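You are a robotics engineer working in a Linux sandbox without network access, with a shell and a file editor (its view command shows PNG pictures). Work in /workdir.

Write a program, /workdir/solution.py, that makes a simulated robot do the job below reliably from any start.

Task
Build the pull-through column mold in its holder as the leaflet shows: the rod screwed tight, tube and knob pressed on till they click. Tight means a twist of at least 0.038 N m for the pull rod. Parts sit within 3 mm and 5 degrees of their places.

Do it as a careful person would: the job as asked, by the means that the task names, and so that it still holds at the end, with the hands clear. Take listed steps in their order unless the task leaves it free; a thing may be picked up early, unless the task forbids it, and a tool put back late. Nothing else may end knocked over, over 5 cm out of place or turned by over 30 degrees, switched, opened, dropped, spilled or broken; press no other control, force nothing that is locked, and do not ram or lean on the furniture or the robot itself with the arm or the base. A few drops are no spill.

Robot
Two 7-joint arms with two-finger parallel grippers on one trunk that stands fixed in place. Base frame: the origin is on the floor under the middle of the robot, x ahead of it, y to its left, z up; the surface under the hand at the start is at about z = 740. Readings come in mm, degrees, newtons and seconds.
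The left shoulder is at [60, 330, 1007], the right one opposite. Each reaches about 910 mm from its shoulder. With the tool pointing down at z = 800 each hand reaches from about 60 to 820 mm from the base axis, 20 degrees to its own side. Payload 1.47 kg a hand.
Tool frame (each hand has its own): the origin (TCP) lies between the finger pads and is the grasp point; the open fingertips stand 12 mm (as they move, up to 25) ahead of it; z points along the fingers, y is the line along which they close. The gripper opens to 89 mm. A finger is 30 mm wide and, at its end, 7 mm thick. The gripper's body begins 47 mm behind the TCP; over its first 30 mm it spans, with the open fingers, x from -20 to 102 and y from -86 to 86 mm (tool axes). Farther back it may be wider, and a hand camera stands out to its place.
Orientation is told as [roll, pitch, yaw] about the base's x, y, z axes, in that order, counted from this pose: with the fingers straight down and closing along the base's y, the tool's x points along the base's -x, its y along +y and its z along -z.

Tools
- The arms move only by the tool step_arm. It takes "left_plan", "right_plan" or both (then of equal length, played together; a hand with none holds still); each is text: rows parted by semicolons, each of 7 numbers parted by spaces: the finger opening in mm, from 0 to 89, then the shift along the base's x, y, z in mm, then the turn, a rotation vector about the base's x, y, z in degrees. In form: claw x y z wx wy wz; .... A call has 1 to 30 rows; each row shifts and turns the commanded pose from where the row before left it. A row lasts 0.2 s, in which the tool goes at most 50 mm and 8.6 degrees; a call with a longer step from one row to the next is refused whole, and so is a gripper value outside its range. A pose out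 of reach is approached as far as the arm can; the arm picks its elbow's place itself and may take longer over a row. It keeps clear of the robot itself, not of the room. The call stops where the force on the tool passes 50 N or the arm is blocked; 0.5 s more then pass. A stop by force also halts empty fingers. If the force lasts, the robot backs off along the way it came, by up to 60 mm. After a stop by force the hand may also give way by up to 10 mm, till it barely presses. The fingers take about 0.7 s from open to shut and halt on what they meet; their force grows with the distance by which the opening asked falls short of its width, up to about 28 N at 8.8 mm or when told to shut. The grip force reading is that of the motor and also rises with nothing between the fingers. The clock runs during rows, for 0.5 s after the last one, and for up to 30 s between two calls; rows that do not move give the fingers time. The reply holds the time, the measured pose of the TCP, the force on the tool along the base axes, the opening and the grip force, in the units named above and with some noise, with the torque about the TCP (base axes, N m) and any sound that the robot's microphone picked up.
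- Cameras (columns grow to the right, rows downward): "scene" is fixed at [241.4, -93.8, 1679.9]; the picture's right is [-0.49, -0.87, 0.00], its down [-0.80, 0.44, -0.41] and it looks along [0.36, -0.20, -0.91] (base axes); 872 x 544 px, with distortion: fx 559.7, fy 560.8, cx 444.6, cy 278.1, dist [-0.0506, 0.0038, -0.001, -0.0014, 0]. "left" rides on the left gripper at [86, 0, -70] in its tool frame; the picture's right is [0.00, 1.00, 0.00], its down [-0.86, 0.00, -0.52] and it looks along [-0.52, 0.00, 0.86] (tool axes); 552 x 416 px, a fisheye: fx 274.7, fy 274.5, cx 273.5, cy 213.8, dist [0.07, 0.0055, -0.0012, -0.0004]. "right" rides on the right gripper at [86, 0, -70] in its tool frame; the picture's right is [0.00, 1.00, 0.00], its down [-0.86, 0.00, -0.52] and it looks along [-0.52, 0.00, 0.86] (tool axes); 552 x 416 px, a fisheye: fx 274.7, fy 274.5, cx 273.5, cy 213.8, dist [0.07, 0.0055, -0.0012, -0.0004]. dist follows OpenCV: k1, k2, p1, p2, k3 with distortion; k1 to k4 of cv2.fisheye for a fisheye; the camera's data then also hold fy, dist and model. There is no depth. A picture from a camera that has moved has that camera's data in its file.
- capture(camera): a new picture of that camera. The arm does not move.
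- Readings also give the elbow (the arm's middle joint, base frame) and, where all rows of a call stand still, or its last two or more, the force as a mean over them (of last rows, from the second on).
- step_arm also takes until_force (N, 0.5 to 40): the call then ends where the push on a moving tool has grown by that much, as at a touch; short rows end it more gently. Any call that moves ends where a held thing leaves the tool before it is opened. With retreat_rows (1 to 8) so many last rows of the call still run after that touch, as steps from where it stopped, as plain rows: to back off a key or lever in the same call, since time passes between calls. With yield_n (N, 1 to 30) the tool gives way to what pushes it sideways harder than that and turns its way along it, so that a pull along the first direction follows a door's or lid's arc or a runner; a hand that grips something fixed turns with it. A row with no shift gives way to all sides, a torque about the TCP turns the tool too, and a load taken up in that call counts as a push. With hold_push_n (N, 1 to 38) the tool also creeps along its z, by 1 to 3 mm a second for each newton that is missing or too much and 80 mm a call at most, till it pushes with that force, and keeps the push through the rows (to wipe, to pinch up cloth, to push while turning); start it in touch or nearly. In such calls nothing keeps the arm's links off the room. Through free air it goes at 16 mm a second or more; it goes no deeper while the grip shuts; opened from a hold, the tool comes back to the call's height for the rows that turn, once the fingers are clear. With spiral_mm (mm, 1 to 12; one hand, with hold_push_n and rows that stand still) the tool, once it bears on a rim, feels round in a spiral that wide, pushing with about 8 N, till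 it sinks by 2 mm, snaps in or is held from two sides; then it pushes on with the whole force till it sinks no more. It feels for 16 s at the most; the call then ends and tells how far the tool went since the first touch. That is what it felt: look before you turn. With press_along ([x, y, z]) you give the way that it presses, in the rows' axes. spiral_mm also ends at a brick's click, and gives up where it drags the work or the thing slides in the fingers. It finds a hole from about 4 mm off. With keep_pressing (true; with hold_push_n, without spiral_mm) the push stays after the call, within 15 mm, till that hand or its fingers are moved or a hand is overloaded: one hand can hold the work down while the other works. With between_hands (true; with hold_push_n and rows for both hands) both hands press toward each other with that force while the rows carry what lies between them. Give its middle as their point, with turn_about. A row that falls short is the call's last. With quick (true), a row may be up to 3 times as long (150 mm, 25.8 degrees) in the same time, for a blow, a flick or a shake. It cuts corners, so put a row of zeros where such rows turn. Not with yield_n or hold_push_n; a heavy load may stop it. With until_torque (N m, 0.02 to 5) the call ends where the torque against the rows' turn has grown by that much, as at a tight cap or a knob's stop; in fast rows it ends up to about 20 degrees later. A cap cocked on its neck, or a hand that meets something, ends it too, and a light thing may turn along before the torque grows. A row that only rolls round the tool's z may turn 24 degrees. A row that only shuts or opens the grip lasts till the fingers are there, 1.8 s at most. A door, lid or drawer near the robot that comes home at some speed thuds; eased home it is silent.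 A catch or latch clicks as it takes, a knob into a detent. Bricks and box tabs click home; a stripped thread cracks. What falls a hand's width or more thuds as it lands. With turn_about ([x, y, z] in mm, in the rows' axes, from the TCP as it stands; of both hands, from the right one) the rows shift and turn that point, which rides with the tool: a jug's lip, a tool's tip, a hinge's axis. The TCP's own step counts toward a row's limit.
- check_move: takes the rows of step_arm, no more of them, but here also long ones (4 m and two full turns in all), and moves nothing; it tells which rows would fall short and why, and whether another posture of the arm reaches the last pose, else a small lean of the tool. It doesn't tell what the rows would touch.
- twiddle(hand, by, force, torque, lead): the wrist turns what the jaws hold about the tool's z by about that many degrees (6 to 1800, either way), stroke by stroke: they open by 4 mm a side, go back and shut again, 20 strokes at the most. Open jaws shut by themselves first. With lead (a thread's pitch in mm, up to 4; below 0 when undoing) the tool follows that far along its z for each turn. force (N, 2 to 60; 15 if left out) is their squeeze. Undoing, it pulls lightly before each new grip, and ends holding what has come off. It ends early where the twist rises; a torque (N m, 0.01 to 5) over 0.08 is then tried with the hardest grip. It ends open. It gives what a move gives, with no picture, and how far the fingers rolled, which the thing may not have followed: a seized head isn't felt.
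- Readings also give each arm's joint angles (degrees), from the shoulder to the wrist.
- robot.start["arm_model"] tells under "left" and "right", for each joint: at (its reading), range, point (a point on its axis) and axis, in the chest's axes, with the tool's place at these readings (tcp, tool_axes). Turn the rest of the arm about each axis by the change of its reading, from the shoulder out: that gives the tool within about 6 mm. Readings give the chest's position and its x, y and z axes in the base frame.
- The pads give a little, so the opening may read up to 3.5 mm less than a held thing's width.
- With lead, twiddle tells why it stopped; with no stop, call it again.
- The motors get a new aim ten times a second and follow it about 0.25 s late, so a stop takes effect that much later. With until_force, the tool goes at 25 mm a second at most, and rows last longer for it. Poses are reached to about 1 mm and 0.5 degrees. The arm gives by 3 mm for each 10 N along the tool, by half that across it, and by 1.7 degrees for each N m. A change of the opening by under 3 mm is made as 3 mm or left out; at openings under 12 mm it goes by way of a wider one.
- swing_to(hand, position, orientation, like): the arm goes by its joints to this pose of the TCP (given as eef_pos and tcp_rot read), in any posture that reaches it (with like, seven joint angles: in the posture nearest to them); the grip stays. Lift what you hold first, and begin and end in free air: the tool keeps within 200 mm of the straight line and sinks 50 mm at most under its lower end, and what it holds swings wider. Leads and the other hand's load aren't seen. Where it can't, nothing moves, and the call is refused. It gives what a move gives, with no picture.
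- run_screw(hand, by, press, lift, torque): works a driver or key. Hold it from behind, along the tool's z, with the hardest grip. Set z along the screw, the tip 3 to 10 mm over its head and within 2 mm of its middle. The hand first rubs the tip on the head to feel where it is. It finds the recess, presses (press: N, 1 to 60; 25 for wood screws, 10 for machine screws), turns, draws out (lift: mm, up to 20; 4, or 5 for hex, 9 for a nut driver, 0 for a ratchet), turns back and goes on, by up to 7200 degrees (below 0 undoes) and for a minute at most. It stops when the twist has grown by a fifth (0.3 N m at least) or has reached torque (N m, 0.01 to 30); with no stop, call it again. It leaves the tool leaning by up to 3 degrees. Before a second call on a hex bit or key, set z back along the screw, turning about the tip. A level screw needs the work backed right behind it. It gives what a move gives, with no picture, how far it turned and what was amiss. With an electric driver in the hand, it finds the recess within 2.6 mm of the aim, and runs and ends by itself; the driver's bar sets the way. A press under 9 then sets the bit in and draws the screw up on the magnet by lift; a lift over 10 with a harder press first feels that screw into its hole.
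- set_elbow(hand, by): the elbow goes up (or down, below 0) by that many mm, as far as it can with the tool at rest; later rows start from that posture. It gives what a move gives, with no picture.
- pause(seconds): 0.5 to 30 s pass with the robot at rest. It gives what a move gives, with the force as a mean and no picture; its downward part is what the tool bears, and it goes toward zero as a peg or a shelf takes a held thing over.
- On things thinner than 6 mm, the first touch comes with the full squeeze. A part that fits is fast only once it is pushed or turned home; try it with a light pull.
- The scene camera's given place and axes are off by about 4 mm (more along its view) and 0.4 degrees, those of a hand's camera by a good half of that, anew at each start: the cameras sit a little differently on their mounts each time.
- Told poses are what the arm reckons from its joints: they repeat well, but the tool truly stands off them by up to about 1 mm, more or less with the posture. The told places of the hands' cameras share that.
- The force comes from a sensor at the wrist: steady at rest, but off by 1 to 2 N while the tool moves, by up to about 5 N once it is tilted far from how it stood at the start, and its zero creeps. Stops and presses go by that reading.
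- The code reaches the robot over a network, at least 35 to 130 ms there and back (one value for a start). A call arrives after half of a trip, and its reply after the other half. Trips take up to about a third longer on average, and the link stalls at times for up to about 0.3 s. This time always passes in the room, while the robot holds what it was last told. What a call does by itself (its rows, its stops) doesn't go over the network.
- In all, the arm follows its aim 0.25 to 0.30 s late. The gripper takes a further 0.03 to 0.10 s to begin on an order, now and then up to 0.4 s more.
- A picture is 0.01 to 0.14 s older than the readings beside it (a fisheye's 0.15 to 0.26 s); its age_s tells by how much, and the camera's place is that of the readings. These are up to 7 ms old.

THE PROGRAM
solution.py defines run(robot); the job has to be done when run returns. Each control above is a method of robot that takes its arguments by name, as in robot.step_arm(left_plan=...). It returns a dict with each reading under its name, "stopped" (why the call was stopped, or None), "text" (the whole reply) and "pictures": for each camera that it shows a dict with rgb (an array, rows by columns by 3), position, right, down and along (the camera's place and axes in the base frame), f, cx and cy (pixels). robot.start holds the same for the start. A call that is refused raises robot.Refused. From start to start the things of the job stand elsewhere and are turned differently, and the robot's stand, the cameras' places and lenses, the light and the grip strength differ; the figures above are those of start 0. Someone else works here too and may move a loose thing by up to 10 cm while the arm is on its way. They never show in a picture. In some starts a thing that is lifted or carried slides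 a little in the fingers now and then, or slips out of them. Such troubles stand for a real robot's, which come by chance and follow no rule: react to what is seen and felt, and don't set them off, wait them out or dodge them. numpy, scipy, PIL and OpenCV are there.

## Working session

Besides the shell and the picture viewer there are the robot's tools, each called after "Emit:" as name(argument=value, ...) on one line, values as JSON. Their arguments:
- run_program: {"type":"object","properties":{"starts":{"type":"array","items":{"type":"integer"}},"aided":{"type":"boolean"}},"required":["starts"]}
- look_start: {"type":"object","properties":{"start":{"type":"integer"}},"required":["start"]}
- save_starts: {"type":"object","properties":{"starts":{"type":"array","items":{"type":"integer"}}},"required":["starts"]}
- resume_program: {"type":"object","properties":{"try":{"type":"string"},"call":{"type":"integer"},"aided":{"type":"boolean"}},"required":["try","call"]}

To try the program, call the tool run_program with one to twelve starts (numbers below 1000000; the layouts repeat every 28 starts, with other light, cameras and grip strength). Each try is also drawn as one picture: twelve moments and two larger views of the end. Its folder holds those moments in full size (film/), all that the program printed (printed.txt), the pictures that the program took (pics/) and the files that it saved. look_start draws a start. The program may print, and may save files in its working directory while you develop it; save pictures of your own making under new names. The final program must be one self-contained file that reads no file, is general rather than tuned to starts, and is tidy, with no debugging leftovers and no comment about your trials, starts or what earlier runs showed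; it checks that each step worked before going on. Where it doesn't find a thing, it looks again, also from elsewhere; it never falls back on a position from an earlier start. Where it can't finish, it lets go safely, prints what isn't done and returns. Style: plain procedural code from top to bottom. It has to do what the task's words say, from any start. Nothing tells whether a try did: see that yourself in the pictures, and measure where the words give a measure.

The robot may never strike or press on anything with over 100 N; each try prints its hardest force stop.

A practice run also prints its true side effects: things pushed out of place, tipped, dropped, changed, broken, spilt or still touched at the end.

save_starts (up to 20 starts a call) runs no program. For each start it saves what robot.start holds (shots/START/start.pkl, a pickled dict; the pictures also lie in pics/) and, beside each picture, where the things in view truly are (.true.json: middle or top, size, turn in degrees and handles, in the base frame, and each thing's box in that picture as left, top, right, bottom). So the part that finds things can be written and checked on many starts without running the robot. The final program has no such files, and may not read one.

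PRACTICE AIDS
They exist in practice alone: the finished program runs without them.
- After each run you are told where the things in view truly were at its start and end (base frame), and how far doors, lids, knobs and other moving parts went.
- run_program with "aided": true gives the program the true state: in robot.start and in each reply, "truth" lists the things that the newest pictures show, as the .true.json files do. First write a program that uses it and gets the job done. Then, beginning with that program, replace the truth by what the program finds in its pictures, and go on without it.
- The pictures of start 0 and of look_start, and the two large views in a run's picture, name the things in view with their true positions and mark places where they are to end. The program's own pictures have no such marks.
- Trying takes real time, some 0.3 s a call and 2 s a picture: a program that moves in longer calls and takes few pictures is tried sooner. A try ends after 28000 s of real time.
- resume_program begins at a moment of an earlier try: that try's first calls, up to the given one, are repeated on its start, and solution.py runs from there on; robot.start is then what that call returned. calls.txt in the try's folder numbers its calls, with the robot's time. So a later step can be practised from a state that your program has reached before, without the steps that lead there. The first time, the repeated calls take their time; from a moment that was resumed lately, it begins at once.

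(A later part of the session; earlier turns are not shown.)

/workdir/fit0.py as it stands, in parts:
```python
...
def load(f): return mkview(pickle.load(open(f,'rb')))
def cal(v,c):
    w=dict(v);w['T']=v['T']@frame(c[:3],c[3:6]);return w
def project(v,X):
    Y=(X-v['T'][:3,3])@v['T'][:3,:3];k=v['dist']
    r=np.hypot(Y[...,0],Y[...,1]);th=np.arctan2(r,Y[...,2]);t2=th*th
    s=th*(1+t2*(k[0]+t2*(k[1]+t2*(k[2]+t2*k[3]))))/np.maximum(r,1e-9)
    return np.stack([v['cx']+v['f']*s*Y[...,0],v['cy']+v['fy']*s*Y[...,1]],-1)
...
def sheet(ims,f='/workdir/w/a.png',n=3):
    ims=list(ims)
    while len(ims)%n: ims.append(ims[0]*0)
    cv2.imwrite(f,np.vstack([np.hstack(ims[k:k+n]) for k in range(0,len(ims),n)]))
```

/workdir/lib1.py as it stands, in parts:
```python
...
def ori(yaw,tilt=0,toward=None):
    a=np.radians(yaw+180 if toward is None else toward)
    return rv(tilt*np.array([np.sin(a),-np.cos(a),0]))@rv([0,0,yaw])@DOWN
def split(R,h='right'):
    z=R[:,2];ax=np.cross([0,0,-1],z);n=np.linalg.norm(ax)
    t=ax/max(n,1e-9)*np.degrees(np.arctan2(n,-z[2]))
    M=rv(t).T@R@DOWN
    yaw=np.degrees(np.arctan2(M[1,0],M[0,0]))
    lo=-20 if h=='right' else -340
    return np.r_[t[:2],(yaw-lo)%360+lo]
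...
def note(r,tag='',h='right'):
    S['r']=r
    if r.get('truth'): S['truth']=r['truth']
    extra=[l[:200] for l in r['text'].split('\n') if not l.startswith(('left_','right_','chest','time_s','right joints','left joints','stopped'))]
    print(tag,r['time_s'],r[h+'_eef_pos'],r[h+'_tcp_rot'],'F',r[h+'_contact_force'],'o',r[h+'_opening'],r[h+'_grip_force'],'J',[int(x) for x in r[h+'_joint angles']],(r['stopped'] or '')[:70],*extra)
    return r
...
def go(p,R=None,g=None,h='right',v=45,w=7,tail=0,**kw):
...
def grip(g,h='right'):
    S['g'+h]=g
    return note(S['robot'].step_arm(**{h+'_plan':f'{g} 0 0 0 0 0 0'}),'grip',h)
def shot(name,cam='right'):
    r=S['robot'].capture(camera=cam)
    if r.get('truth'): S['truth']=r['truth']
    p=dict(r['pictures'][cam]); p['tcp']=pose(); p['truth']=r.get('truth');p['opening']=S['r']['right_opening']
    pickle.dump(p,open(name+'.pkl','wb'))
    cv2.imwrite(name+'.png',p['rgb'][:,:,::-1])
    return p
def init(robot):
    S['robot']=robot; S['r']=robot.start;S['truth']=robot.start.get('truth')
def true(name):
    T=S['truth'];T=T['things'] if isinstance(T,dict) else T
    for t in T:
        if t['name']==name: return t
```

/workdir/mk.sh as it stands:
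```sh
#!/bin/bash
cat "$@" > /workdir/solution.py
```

Emit:
run_program(starts=[0], aided=true)

```text
start 0: the program ran to its end; ended at 214 s after 168 calls; force stops 0; side effects: cm rod is still touched; picture: runs/006_start0/film.png
truly, at the start (base frame, mm): foot cup middle [464.0, -240.0, 752.0], turned 70.0 degrees; pattern screen middle [739.0, -302.0, 750.0], turned 38.0 degrees; guide lid middle [616.0, -412.0, 748.0], turned 88.0 degrees; pouring cone middle [472.0, -429.0, 762.0], turned 146.0 degrees; pull rod middle [715.0, -413.0, 821.0], turned 72.0 degrees; square tube middle [669.0, -52.0, 765.0], turned -28.0 degrees; pull knob middle [706.0, -186.0, 751.0], turned 46.0 degrees; dripper middle [533.0, 60.0, 752.0], turned 90.0 degrees; bottle cap middle [593.0, 30.0, 755.0], turned 90.0 degrees; dripper middle [533.0, 120.0, 752.0], turned 90.0 degrees; bottle cap middle [658.0, 30.0, 755.0], turned 90.0 degrees; dripper middle [533.0, 180.0, 752.0], turned 90.0 degrees; bottle cap middle [723.0, 30.0, 755.0], turned 90.0 degrees; parts block middle [705.0, -443.0, 755.0], turned -108.0 degrees
truly, at the end (base frame, mm): foot cup middle [465.0, -242.0, 752.0], turned 70.0 degrees; pattern screen middle [737.0, -302.0, 750.0], turned 38.0 degrees; guide lid middle [615.0, -411.0, 748.0], turned 88.0 degrees; pouring cone middle [472.0, -429.0, 762.0], turned 146.0 degrees; pull rod middle [706.0, -405.0, 983.0], turned 72.0 degrees; square tube middle [668.0, -51.0, 765.0], turned 50.0 degrees; pull knob middle [705.0, -189.0, 751.0], turned 45.0 degrees; dripper middle [533.0, 120.0, 752.0], turned 90.0 degrees; parts block middle [705.0, -443.0, 755.0], turned -108.0 degrees; dripper middle [533.0, 60.0, 752.0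], turned 90.0 degrees; dripper middle [533.0, 180.0, 752.0], turned 90.0 degrees; column mold leaflet middle [916.0, -283.0, 873.0], turned -92.0 degrees; bottle cap middle [593.0, 30.0, 755.0], turned 90.0 degrees; rosemary scent bottle middle [548.0, 395.0, 788.0], turned -87.0 degrees; bottle cap middle [723.0, 30.0, 755.0], turned 90.0 degrees
ow 8: the arm would meet the other arm; short by 38.0 mm and 3.0 degrees)
go 189.9 [506.5, -126.8, 1047.9] [0.0, -0.6, 103.5] F [-0.1, 0.0, 0.0] o 14.8 28.1 J [-19, 2, 44, 101, -1, 76, 102]  right hand out of reach, approached as far as the arm can: row 1 (row 1: the arm would meet the other arm; short by 19.0 mm and 6.0 degrees)
go 192.2 [711.2, -280.8, 1058.3] [-0.2, 0.1, 125.1] F [0.1, 0.2, 0.0] o 14.8 27.5 J [-1, 54, 30, 21, -25, 106, 64]  right hand out of reach, approached as far as the arm can: row 7 (row 7: the arm is stretched; short by 35.0 mm and 3.0 degrees)
go 194.3 [739.9, -301.6, 785.8] [-0.4, 0.1, 128.1] F [-0.1, -0.1, 0.6] o 14.8 27.8 J [-17, 59, 35, 64, -33, 64, 69] 
go 195.4 [738.8, -301.3, 774.8] [0.2, 0.2, 128.0] F [0.1, 0.5, 3.1] o 14.8 27.6 J [-17, 60, 34, 64, -33, 64, 69] 
grip 196.4 [738.2, -301.5, 772.2] [0.4, -0.3, 128.0] F [0.0, 0.3, 0.0] o 24.1 0.0 J [-17, 61, 34, 63, -33, 64, 69] 
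go 198.9 [738.1, -302.2, 979.0] [0.1, 0.1, 128.0] F [-0.1, 0.2, -0.2] o 24.1 0.1 J [-10, 54, 36, 39, -29, 92, 63] 
go 201.4 [715.6, -413.0, 980.7] [0.0, 0.2, 89.8] F [-0.1, 0.1, -0.1] o 20.7 0.0 J [-24, 46, 34, 53, -24, 86, 93] 
go 202.6 [714.6, -412.3, 930.1] [0.1, -0.3, 90.3] F [-0.1, -0.1, 0.0] o 20.7 0.0 J [-26, 45, 34, 62, -24, 77, 93] 
go 204.1 [715.5, -413.6, 900.4] [-0.3, -0.1, 90.0] F [-0.2, 0.1, -0.1] o 20.7 0.0 J [-27, 46, 33, 67, -24, 73, 94] 
grip 205.0 [715.4, -413.7, 900.4] [-0.2, 0.2, 90.0] F [0.1, 0.2, -0.1] o 7.8 27.5 J [-27, 46, 33, 66, -24, 73, 94] 
go 207.5 [713.7, -413.5, 1044.2] [0.0, 0.0, 90.0] F [-0.2, 0.2, -1.0] o 7.8 27.9 J [-13, 52, 25, 26, -20, 102, 87]  right hand out of reach, approached as far as the arm can: row 6 (row 6: the arm is stretched; short by 16.0 mm and 0.0 degrees)
go 210.1 [486.5, -152.8, 1102.0] [0.0, -0.2, 89.8] F [0.1, 0.2, -0.5] o 7.8 27.1 J [-16, -3, 37, 98, 2, 84, 110]  right hand out of reach, approached as far as the arm can: row 9 (row 9: the arm would meet the other arm; short by 36.0 mm and 0.0 degrees)
go 211.0 [486.9, -153.2, 1101.9] [0.0, -0.2, 89.8] F [0.1, 0.0, -0.6] o 7.8 28.0 J [-16, -3, 37, 98, 2, 84, 110]  right hand out of reach, approached as far as the arm can: row 1 (row 1: the arm would meet the other arm; short by 21.0 mm and 6.0 degrees)
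go 213.6 [707.2, -405.0, 1061.7] [-0.2, 0.4, 90.0] F [-0.6, 0.0, 0.4] o 7.8 28.4 J [-11, 53, 23, 21, -19, 106, 87]  right hand out of reach, approached as far as the arm can: row 8 (row 8: the arm is stretched; short by 11.0 mm and 0.0 degrees)
```

```bash
cd /workdir/runs/006_start0; grep -E '^(swing|zero|small|grip)' printed.txt | cut -c1-170; grep -A5 smallrot printed.txt | tail -5| cut -c1-170;  python3 -c "
import cv2,numpy as np
n='grip90 grip180 grip270 cup_left0 lid_left0 knob_left0 screen_left0 rod_left0 rod_hand'.split()
ims=[cv2.imread(x+'.png') for x in n]
cv2.imwrite('/workdir/w/a.png',np.vstack([np.hstack(ims[k:k+3]) for k in range(0,9,3)]))
"
```

```text
swing 7.3 [480.6, -330.0, 1049.9] [-0.1, 0.0, 180.0] F [-0.5, -0.1, 0.1] o 88.8 0.2 J [0, -11, 0, 115, 0, 76, 0] 
zero 8.1 [480.7, -330.1, 1050.3] [-0.1, -0.1, 180.0] F [-0.1, -0.1, 0.1] o 88.8 0.1 J [0, -11, 0, 115, 0, 76, 0] 
zero 8.8 [480.6, -330.1, 1050.4] [-0.1, 0.0, 180.0] F [-0.1, -0.2, 0.1] o 88.8 0.1 J [0, -11, 0, 115, 0, 76, 0] 
zero 9.6 [480.6, -330.1, 1050.4] [-0.1, 0.0, 180.0] F [0.1, -0.1, 0.0] o 88.8 0.0 J [0, -11, 0, 115, 0, 76, 0] 
small 10.4 [480.6, -330.1, 1050.4] [-0.1, -0.1, 180.0] F [0.0, -0.1, 0.0] o 88.8 0.1 J [0, -11, 0, 115, 0, 76, 0] 
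small 11.1 [480.6, -330.1, 1050.4] [-0.1, -0.1, 180.0] F [0.0, -0.1, 0.0] o 88.8 0.1 J [0, -11, 0, 115, 0, 76, 0] 
small 11.9 [480.6, -330.1, 1050.4] [-0.1, -0.1, 180.0] F [-0.1, 0.0, 0.1] o 88.8 0.1 J [0, -11, 0, 115, 0, 76, 0] 
small 12.7 [480.6, -330.1, 1050.4] [-0.1, 0.0, 180.0] F [0.0, -0.3, 0.0] o 88.8 0.1 J [0, -11, 0, 115, 0, 76, 0] 
smallrot 13.4 [480.6, -330.1, 1050.4] [-0.1, 0.0, 180.0] F [-0.2, -0.1, 0.0] o 88.8 0.0 J [0, -11, 0, 115, 0, 76, 0] 
smallrot 14.3 [480.9, -329.3, 1050.0] [-0.5, 0.1, 180.0] F [-0.2, -0.1, -0.1] o 88.8 0.0 J [0, -11, 0, 115, 0, 75, 0] 
smallrot 15.0 [480.8, -330.0, 1050.1] [-0.5, 0.1, 180.0] F [0.1, -0.2, 0.0] o 88.8 0.0 J [0, -11, 0, 115, 0, 75, 0] 
grip 125.2 [464.5, -239.0, 765.6] [0.1, 0.1, 160.0] F [-0.1, 1.1, 2.8] o 50.3 5.7 J [-32, 17, 43, 139, -24, 29, 50] 
grip 134.3 [464.3, -240.8, 765.4] [-0.2, 0.0, 159.8] F [-0.1, 0.0, -0.1] o 72.2 0.1 J [-33, 17, 43, 139, -24, 29, 50] 
grip 143.2 [616.0, -412.1, 766.0] [0.1, 0.3, 88.0] F [-0.1, -0.1, 0.1] o 50.3 26.4 J [-39, 39, 34, 104, -30, 45, 103] 
grip 155.5 [615.3, -411.5, 766.5] [0.1, 0.2, 88.3] F [-0.2, -0.1, 0.0] o 63.6 0.0 J [-39, 39, 35, 104, -31, 45, 103] 
grip 164.4 [706.6, -186.1, 769.1] [-0.1, 0.0, 179.8] F [0.0, -0.3, 0.1] o 23.7 25.9 J [-16, 62, 47, 71, -45, 65, 34] 
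grip 176.7 [706.5, -186.8, 768.2] [-0.1, -0.4, -179.9] F [0.1, 0.2, -0.3] o 37.7 0.0 J [-14, 61, 44, 71, -43, 64, 32] 
grip 184.2 [739.7, -302.2, 774.8] [0.0, 0.3, 128.0] F [0.0, 0.0, -0.1] o 14.8 27.9 J [-18, 61, 37, 64, -36, 64, 70] 
grip 196.4 [738.2, -301.5, 772.2] [0.4, -0.3, 128.0] F [0.0, 0.3, 0.0] o 24.1 0.0 J [-17, 61, 34, 63, -33, 64, 69] 
grip 205.0 [715.4, -413.7, 900.4] [-0.2, 0.2, 90.0] F [0.1, 0.2, -0.1] o 7.8 27.5 J [-27, 46, 33, 66, -24, 73, 94] 
go 16.0 [500.5, -300.1, 999.5] [-0.1, -0.3, 179.9] F [0.3, -0.2, 0.1] o 88.8 0.1 J [1, -6, 2, 118, 0, 68, 3] 
go 16.8 [500.1, -299.9, 1000.1] [0.1, 0.2, 180.0] F [0.0, 0.1, 0.0] o 88.8 0.0 J [1, -6, 2, 118, 0, 67, 3] 
go 17.5 [500.1, -300.1, 1000.1] [0.1, 0.1, 180.0] F [0.1, 0.0, 0.0] o 88.8 0.1 J [1, -6, 2, 118, 0, 67, 3] 
go 18.3 [500.1, -300.2, 1000.0] [-0.1, -0.3, 180.0] F [0.1, 0.1, 0.1] o 88.8 0.1 J [1, -6, 2, 118, 0, 68, 3] 
go 20.6 [432.1, -212.4, 1000.1] [-0.2, 0.1, 119.4] F [-0.3, 0.2, 0.0] o 88.8 0.0 J [1, -17, 14, 128, 4, 68, 74]  right hand out of reach, approached as far as the arm can
```

View /workdir/w/a.png

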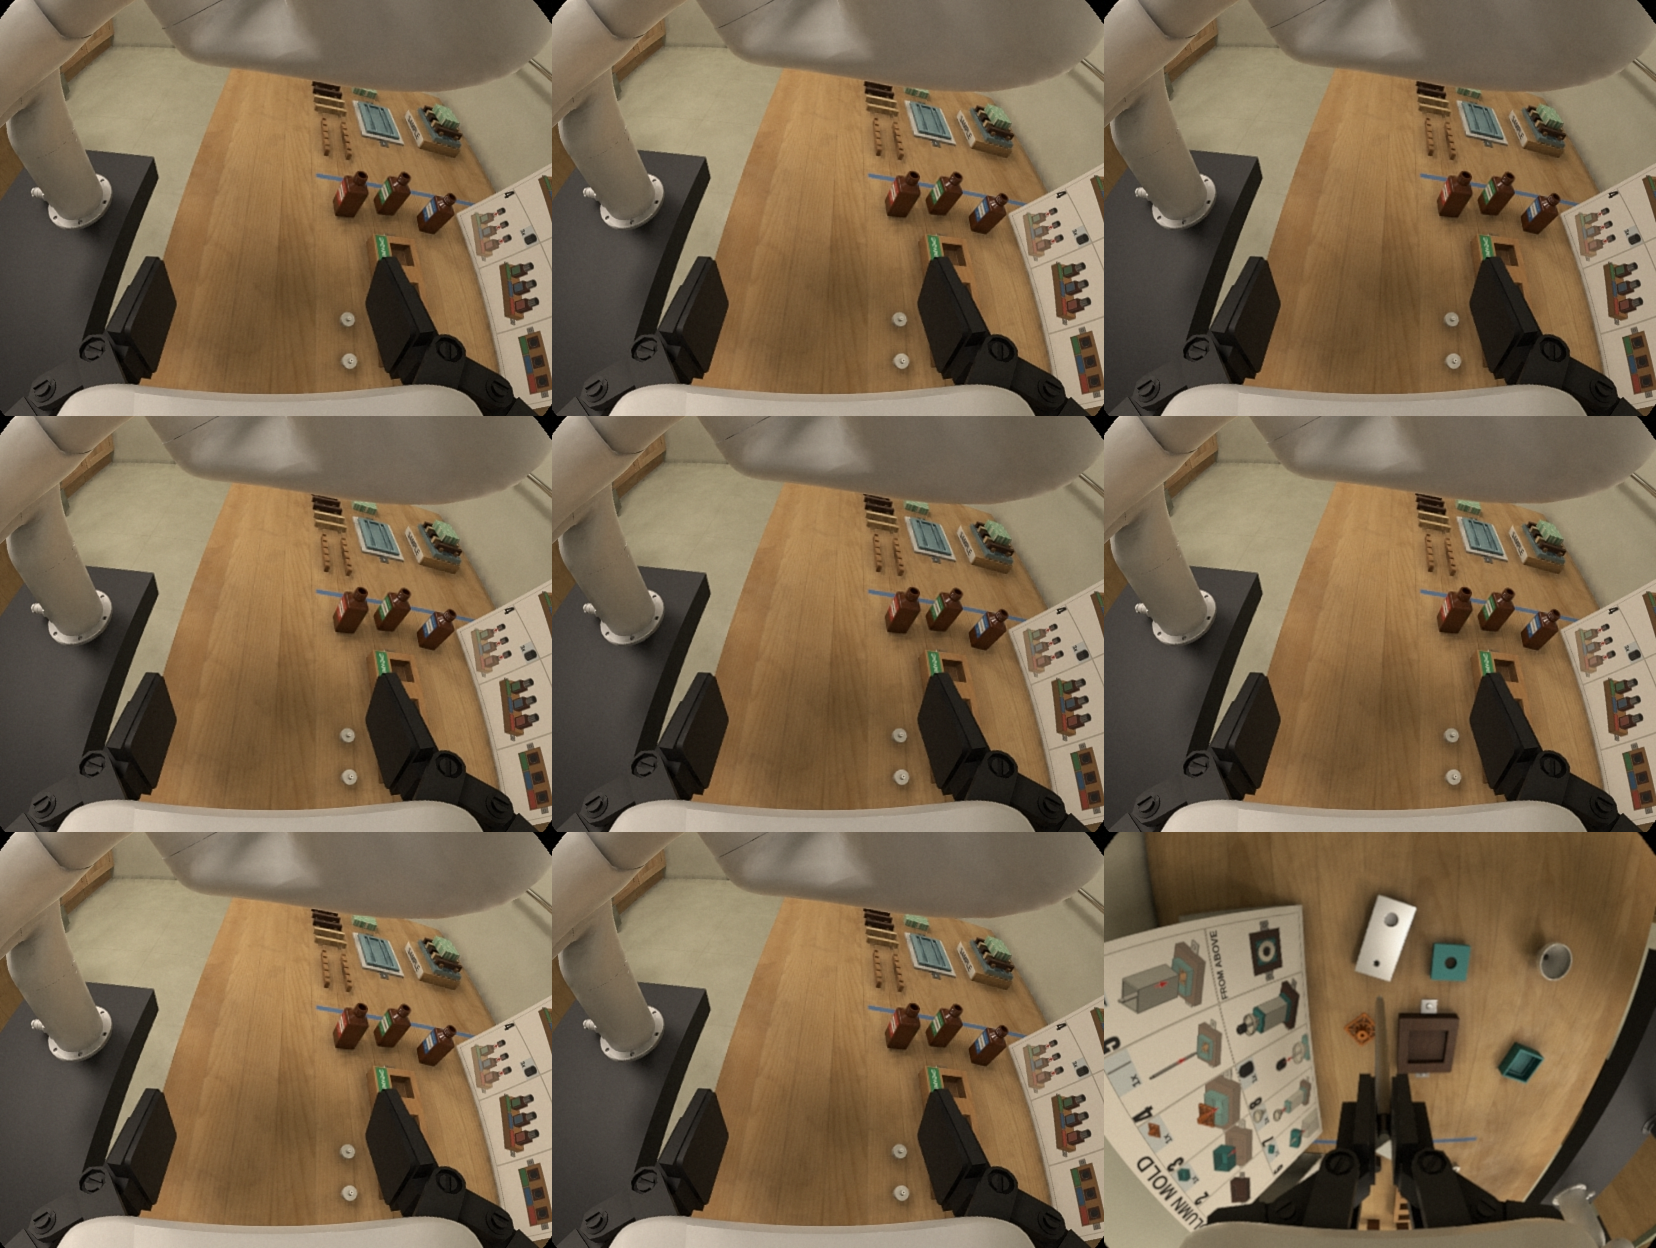

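```bash
cd /workdir/runs/006_start0; grep -B2 -A8 '^grip 125' printed.txt | cut -c1-170;  python3 -c "
import cv2,numpy as np
n='cup_pre cup_hand lid_hand knob_hand screen_hand rod_pre'.split()
ims=[cv2.imread(x+'.png') for x in n]
ims=[np.clip((i/255.)**.7*255,0,255).astype(np.uint8) for i in ims]
cv2.imwrite('/workdir/w/a.png',np.vstack([np.hstack(ims[k:k+3]) for k in range(0,6,3)]))
"; ls *.pkl
```

```text
go 122.8 [464.1, -240.2, 794.7] [-0.2, -0.1, 160.0] F [-0.2, 0.2, 0.2] o 72.2 0.1 J [-35, 11, 46, 140, -14, 33, 43] 
go 124.0 [463.8, -239.8, 765.5] [0.2, 0.0, 159.9] F [-0.2, 0.6, -0.1] o 72.2 0.0 J [-32, 17, 43, 139, -24, 29, 50] 
grip 125.2 [464.5, -239.0, 765.6] [0.1, 0.1, 160.0] F [-0.1, 1.1, 2.8] o 50.3 5.7 J [-32, 17, 43, 139, -24, 29, 50] 
go 127.3 [462.7, -240.5, 999.3] [0.0, -0.1, 159.9] F [-0.1, -0.2, -0.4] o 50.0 4.7 J [-38, -17, 45, 124, 13, 69, 21] 
go 128.4 [448.6, -203.3, 1012.9] [-0.1, 0.1, 147.7] F [-0.4, 0.2, -0.7] o 50.0 5.1 J [-38, -21, 48, 122, 16, 72, 36]  right hand out of reach, approached as far as the ar
go 129.2 [448.8, -203.6, 1012.8] [-0.1, 0.0, 147.8] F [-0.3, 0.2, -0.5] o 50.0 4.9 J [-38, -21, 48, 122, 16, 72, 35]  right hand out of reach, approached as far as the ar
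go 130.2 [463.4, -240.3, 1059.9] [0.0, -0.1, 160.3] F [0.0, 0.2, -0.3] o 50.0 5.4 J [-37, -18, 42, 114, 12, 79, 21] 
go 132.3 [463.9, -239.5, 774.8] [0.3, 0.0, 159.8] F [-0.3, 0.1, -0.5] o 50.0 4.9 J [-34, 15, 44, 139, -22, 31, 49] 
go 133.3 [464.4, -240.7, 765.5] [-0.2, 0.1, 159.8] F [-0.1, -0.3, 0.9] o 50.0 5.8 J [-33, 17, 43, 139, -24, 29, 50] 
grip 134.3 [464.3, -240.8, 765.4] [-0.2, 0.0, 159.8] F [-0.1, 0.0, -0.1] o 72.2 0.1 J [-33, 17, 43, 139, -24, 29, 50] 
go 135.8 [464.2, -239.4, 979.3] [0.2, 0.2, 160.2] F [-0.1, -0.1, -0.5] o 72.2 0.2 J [-41, -17, 49, 126, 14, 65, 20] 
cone180_0.pkl
cone180_1.pkl
cone270_0.pkl
cone270_1.pkl
cone90_0.pkl
cone90_1.pkl
cup160_0.pkl
cup160_1.pkl
cup205_0.pkl
cup205_1.pkl
cup_hand.pkl
cup_left0.pkl
cup_left1.pkl
cup_pre.pkl
grip180.pkl
grip270.pkl
grip90.pkl
knob135_0.pkl
knob135_1.pkl
knob200_0.pkl
knob200_1.pkl
knob_hand.pkl
knob_left0.pkl
knob_left1.pkl
knob_pre.pkl
lid150_0.pkl
lid90_0.pkl
lid_hand.pkl
lid_left0.pkl
lid_left1.pkl
lid_pre.pkl
rod_hand.pkl
rod_left0.pkl
rod_left1.pkl
rod_pre.pkl
screen128_0.pkl
screen90_0.pkl
screen_hand.pkl
screen_left0.pkl
screen_left1.pkl
screen_pre.pkl
tube152_0.pkl
tube152_1.pkl
tube242_0.pkl
tube242_1.pkl
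```

View /workdir/w/a.png

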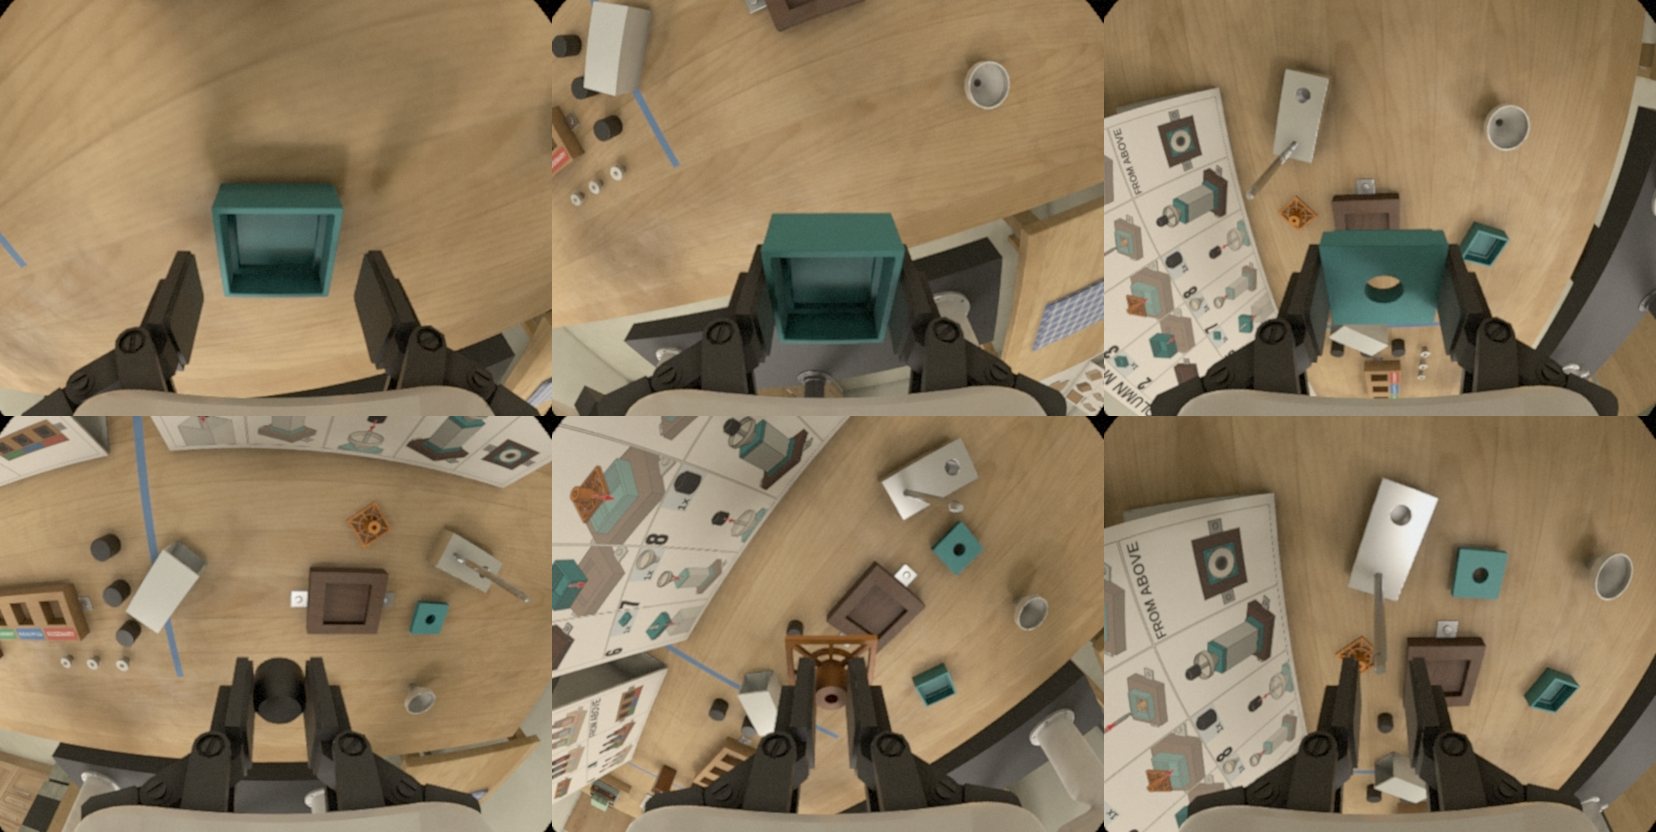

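```bash
cd /workdir
cat > g2.py <<'E'
from fit0 import *
np.set_printoptions(precision=2,suppress=True,linewidth=150)
d='runs/006_start0/'
C=np.array([-1.74,-.52,1.62,-.28,-.03,-.04])
def L(*n): return [cal(load(d+x+'.pkl'),C) for x in n]
def crop(v,c,half):
    uv=project(v,np.array(c,float));z=260/half
    M=np.array([[z,0,260-z*uv[0]],[0,z,260-z*uv[1]]])
    return cv2.warpAffine(np.clip((v['rgb']/255.)**.6*255,0,255).astype(np.uint8),M,(520,520),flags=cv2.INTER_CUBIC)[:,:,::-1].copy()
if __name__=='__main__':
    ims=[crop(v,[739,-302,750],70) for v in L('screen90_0','screen128_0','screen_pre')]
    ims+=[crop(L('cup160_0')[0],[464,-240,752],90),crop(L('cone180_1')[0],[472,-429,762],80),crop(L('tube152_0')[0],[669,-52,765],150)]
    sheet(ims)
E
python3 g2.py
```

```text
(no output)
```

View /workdir/w/a.png

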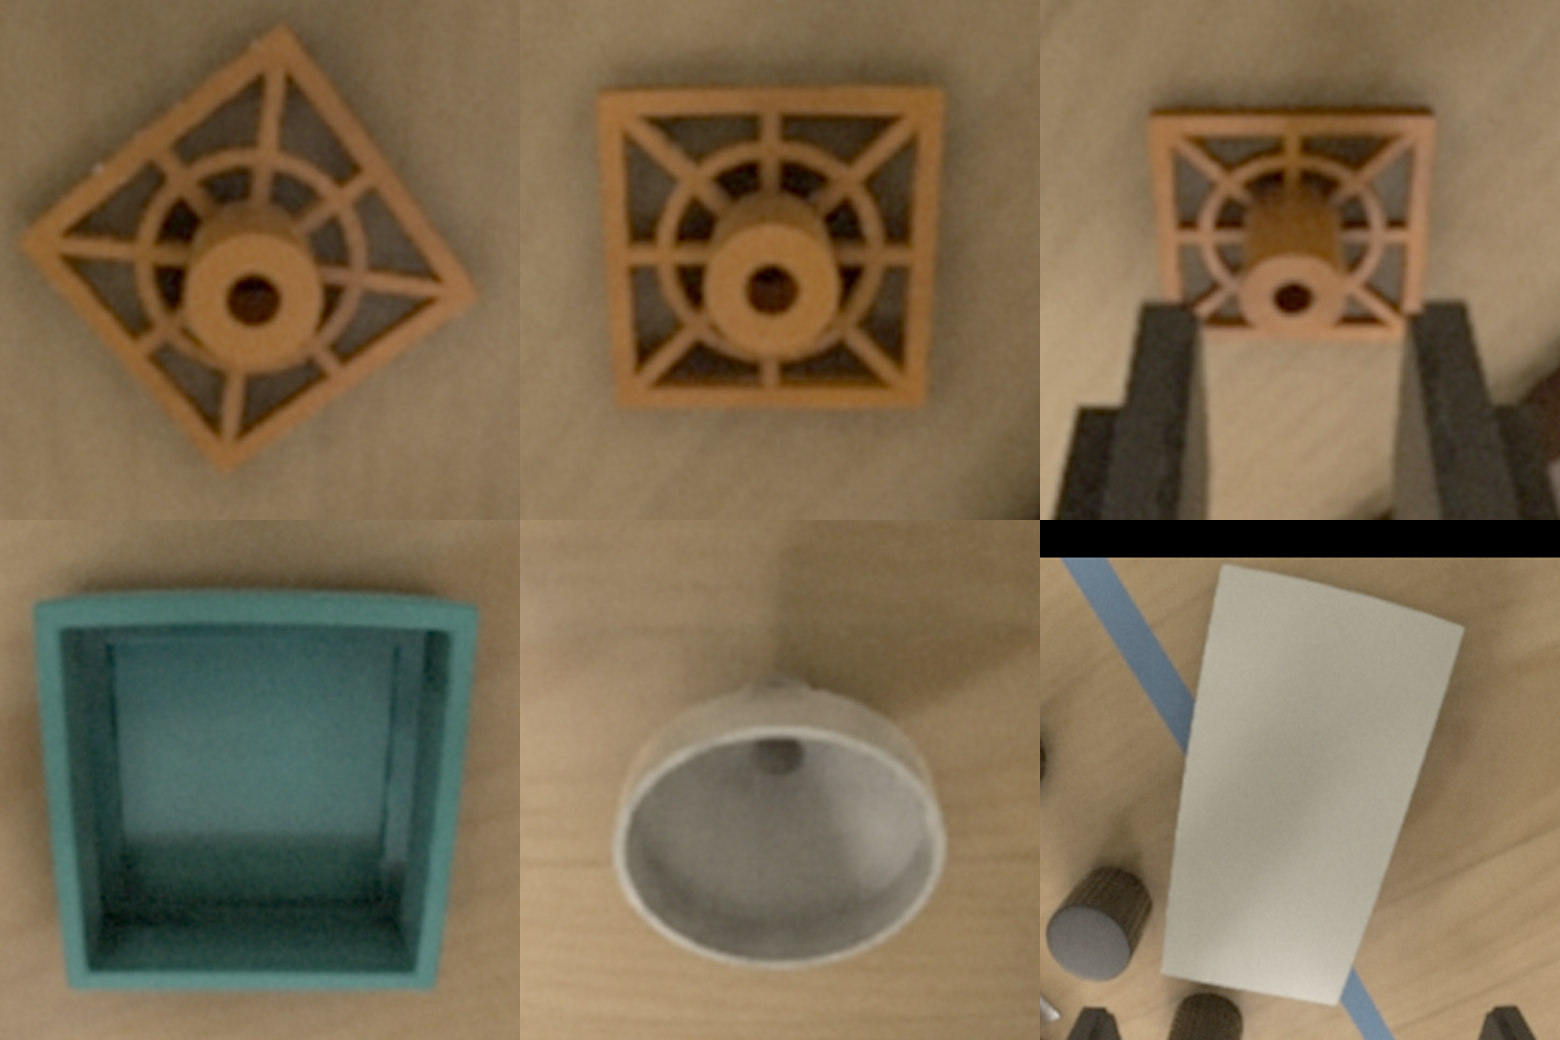

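```bash
cd /workdir; sed -i "s/lo=-20 if h=='right' else -340/lo=-20/" lib1.py; cat > e4.py <<'E'
def run(robot):
    init(robot)
    T={n:true(n) for n in ['foot cup','pattern screen','guide lid','pouring cone','pull knob','square tube','pull rod','parts block']}
    go([420,200,1000],ori(90,100),h='left')
    note(robot.swing_to(hand='right',position=[480,-330,1050],orientation=[0,0,180],like=[0,0,0,100,0,90,0]),'swing')
    for y in [90,180,270]:
        go([420,-60,1000],ori(y),tail=2); shot(f'grip{y}','left')
    for n,yaw,back in [('pouring cone',270,0),('pouring cone',180,0),('guide lid',270,0),('square tube',152,40)]:
        c=np.array(T[n]['centre'],float)
        R=ori(yaw,-45)
        ax=R@np.array([1,0,0]);ax[2]=0;ax/=np.linalg.norm(ax)
        p=c+ax*(back-10);p[2]=825 if n!='square tube' else 830
        if n=='square tube':
            R=ori(yaw+180,-45) ; p=c-ax*back;p[2]=830;R=ori(332,-45)
        go([p[0],p[1],1000],R)
        go(p,R,tail=2,v=25,until_force=8);shot(f"{n.split()[1]}{yaw}_side")
        go([p[0],p[1],1000],R)
    for n,yaw,g,z in [('guide lid',88,50,766),('pull knob',180,24,775),('pouring cone',180,52,792),('pull rod',90,8,900)]:
        c=np.array(true(n)['centre'] if true(n) else T[n]['centre'],float);R=ori(yaw);s=n.split()[1]
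        go([c[0],c[1],980],R,g=g+14)
        go([c[0],c[1],z],R,v=20);grip(max(0,g-10))
        go([c[0],c[1],980 if s!='rod' else 1000],R,v=30)
        shot(s+'_hand')
        q=np.array([420,60,1100.]) if s!='rod' else np.array([420,60,1200.])
        go(q,ori(180),tail=2);shot(s+'_left0','left')
        go(q,ori(270,55),tail=2);shot(s+'_left1','left')
        if s=='rod':
            go([420,60,1100],ori(180),tail=2);shot(s+'_left2','left')
            break
        go([c[0],c[1],1000],R)
        go([c[0],c[1],z+10],R)
        go([c[0],c[1],z],R,v=5);grip(g+14)
        go([c[0],c[1],980],R)
E
./mk.sh lib1.py e4.py
```

```text
(no output)
```

Emit:
run_program(starts=[0], aided=true)

```text
start 0: the program ran to its end; ended at 177 s after 78 calls; force stops 0; side effects: cm rod is still touched; picture: runs/007_start0/film.png
truly, at the start (base frame, mm): foot cup middle [464.0, -240.0, 752.0], turned 70.0 degrees; pattern screen middle [739.0, -302.0, 750.0], turned 38.0 degrees; guide lid middle [616.0, -412.0, 748.0], turned 88.0 degrees; pouring cone middle [472.0, -429.0, 762.0], turned 146.0 degrees; pull rod middle [715.0, -413.0, 821.0], turned 72.0 degrees; square tube middle [669.0, -52.0, 765.0], turned -28.0 degrees; pull knob middle [706.0, -186.0, 751.0], turned 46.0 degrees; dripper middle [533.0, 60.0, 752.0], turned 90.0 degrees; bottle cap middle [593.0, 30.0, 755.0], turned 90.0 degrees; dripper middle [533.0, 120.0, 752.0], turned 90.0 degrees; bottle cap middle [658.0, 30.0, 755.0], turned 90.0 degrees; dripper middle [533.0, 180.0, 752.0], turned 90.0 degrees; bottle cap middle [723.0, 30.0, 755.0], turned 90.0 degrees; parts block middle [705.0, -443.0, 755.0], turned -108.0 degrees
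truly, at the end (base frame, mm): foot cup middle [464.0, -240.0, 752.0], turned 70.0 degrees; pattern screen middle [739.0, -302.0, 750.0], turned 38.0 degrees; guide lid middle [616.0, -411.0, 748.0], turned 87.0 degrees; pouring cone middle [471.0, -429.0, 762.0], turned 146.0 degrees; pull rod middle [418.0, 59.0, 1022.0], turned 161.0 degrees; square tube middle [669.0, -52.0, 765.0], turned -28.0 degrees; pull knob middle [705.0, -187.0, 751.0], turned 45.0 degrees; dripper middle [533.0, 180.0, 752.0], turned 90.0 degrees; dripper middle [533.0, 120.0, 752.0], turned 90.0 degrees; dripper middle [533.0, 60.0, 752.0], turned 90.0 degrees; rosemary scent bottle middle [548.0, 395.0, 788.0], turned -87.0 degrees; bottle cap middle [593.0, 30.0, 755.0], turned 90.0 degrees; spearmint scent bottle middle [638.0, 415.0, 788.0], turned -86.0 degrees; bottle cap middle [658.0, 30.0, 755.0], turned 90.0 degrees; bottle cap middle [723.0, 30.0, 755.0], turned 90.0 degrees; eucalyptus scent bottle middle [733.0, 385.0, 788.0], turned -96.0 degrees
[706.0, -186.9, 785.2] [-0.3, 0.0, 179.9] F [-0.3, 0.2, -0.4] o 23.3 24.5 J [16, 49, -6, 73, 6, 56, 9] 
go 129.6 [705.9, -185.5, 775.1] [-0.3, 0.0, 179.9] F [-0.2, 0.2, -0.1] o 23.3 24.0 J [16, 50, -6, 74, 6, 55, 9] 
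grip 130.8 [705.8, -185.6, 775.0] [0.2, -0.2, 179.9] F [-0.2, 0.2, -0.1] o 38.1 0.0 J [16, 51, -6, 73, 5, 56, 9] 
go 132.4 [705.6, -187.1, 979.6] [0.0, 0.2, 179.8] F [-0.1, 0.0, -1.0] o 38.1 0.0 J [16, 42, -6, 54, 4, 83, 10] 
go 134.5 [471.4, -427.8, 981.0] [-0.2, 0.1, -179.8] F [-0.5, 0.2, -0.1] o 65.9 0.0 J [4, -9, -16, 124, -2, 64, -11] 
go 137.2 [473.1, -429.1, 791.9] [0.2, -0.1, 179.7] F [-0.5, 0.1, -0.1] o 65.9 0.2 J [3, 10, -16, 138, 4, 32, -16] 
grip 138.8 [472.9, -428.8, 792.4] [0.2, 0.0, 179.9] F [0.0, 0.1, 0.1] o 48.5 15.9 J [3, 9, -16, 138, 4, 32, -16] 
go 140.8 [472.4, -428.6, 978.8] [0.1, -0.1, 179.8] F [0.0, 0.1, -0.3] o 48.5 16.8 J [3, -9, -15, 124, -3, 64, -10] 
go 144.2 [419.9, 59.7, 1100.6] [-0.2, 0.0, -179.9] F [-0.1, 0.0, -0.2] o 48.5 16.1 J [29, 11, 20, 81, -4, 87, 49] 
go 148.5 [420.1, 59.9, 1101.0] [-0.2, 55.1, -90.2] F [-0.8, -0.2, 0.0] o 48.5 16.3 J [25, -11, 7, 123, 64, 51, -92] 
go 152.3 [470.5, -431.0, 999.8] [0.1, 0.0, -179.8] F [0.0, 0.1, -0.8] o 48.5 16.5 J [-9, -10, -4, 122, 0, 67, -13] 
go 153.9 [472.7, -428.5, 802.3] [0.1, 0.1, -179.7] F [0.2, -0.1, 0.0] o 48.5 16.4 J [-9, 7, -4, 138, 0, 33, -14] 
go 155.0 [472.2, -428.5, 792.3] [0.1, 0.1, 179.8] F [0.1, 0.0, 1.0] o 48.8 15.9 J [-9, 9, -4, 138, 1, 32, -14] 
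grip 156.0 [472.1, -428.6, 791.4] [-0.2, -0.4, 179.8] F [0.3, -0.1, 0.1] o 65.9 0.0 J [-9, 9, -4, 138, 1, 32, -14] 
go 157.6 [471.7, -428.8, 980.7] [0.1, 0.1, 179.8] F [0.0, -0.1, -0.2] o 65.9 0.1 J [-8, -9, -4, 124, 0, 64, -12] 
go 160.9 [714.8, -413.5, 979.0] [0.1, 0.0, 90.1] F [-0.4, 0.3, -0.1] o 21.8 0.1 J [-2, 42, -8, 54, 5, 83, 80] 
go 162.2 [715.4, -413.0, 899.7] [-0.3, 0.2, 90.2] F [-0.3, 0.1, -0.1] o 21.8 0.2 J [-1, 42, -8, 67, 5, 70, 79] 
grip 163.2 [715.4, -413.0, 899.7] [-0.2, 0.2, 90.2] F [-0.4, 0.1, -0.2] o 8.1 28.0 J [-1, 42, -8, 67, 5, 70, 79] 
go 164.6 [715.3, -413.3, 999.2] [0.1, 0.0, 89.7] F [-0.2, 0.0, -1.1] o 7.8 27.7 J [-3, 43, -8, 49, 5, 87, 80] 
go 168.4 [419.7, 59.8, 1200.0] [-0.1, 0.0, 179.8] F [-0.1, 0.2, -0.8] o 7.8 28.5 J [36, 22, 18, 48, -7, 109, 51] 
go 172.6 [419.9, 60.0, 1200.1] [0.6, 55.1, -89.4] F [-0.7, -0.1, -0.1] o 7.8 27.7 J [21, -13, 9, 111, 56, 60, -79] 
go 176.9 [419.4, 60.4, 1100.0] [-0.1, 0.0, 180.0] F [0.1, -0.1, -0.6] o 7.8 27.7 J [27, 12, 23, 81, -4, 87, 50]
```

```bash
cd /workdir/runs/007_start0; python3 -c "
import cv2,numpy as np
n='grip90 grip180 cone270_side lid270_side tube152_side lid_left0 lid_left1 knob_left1 cone_left0 rod_left0 cone_left1 cone_hand'.split()
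ims=[cv2.imread(x+'.png') for x in n]
ims=[np.clip((i/255.)**.7*255,0,255).astype(np.uint8) for i in ims]
cv2.imwrite('/workdir/w/a.png',np.vstack([np.hstack(ims[k:k+3]) for k in range(0,12,3)]))
"
```

```text
(no output)
```

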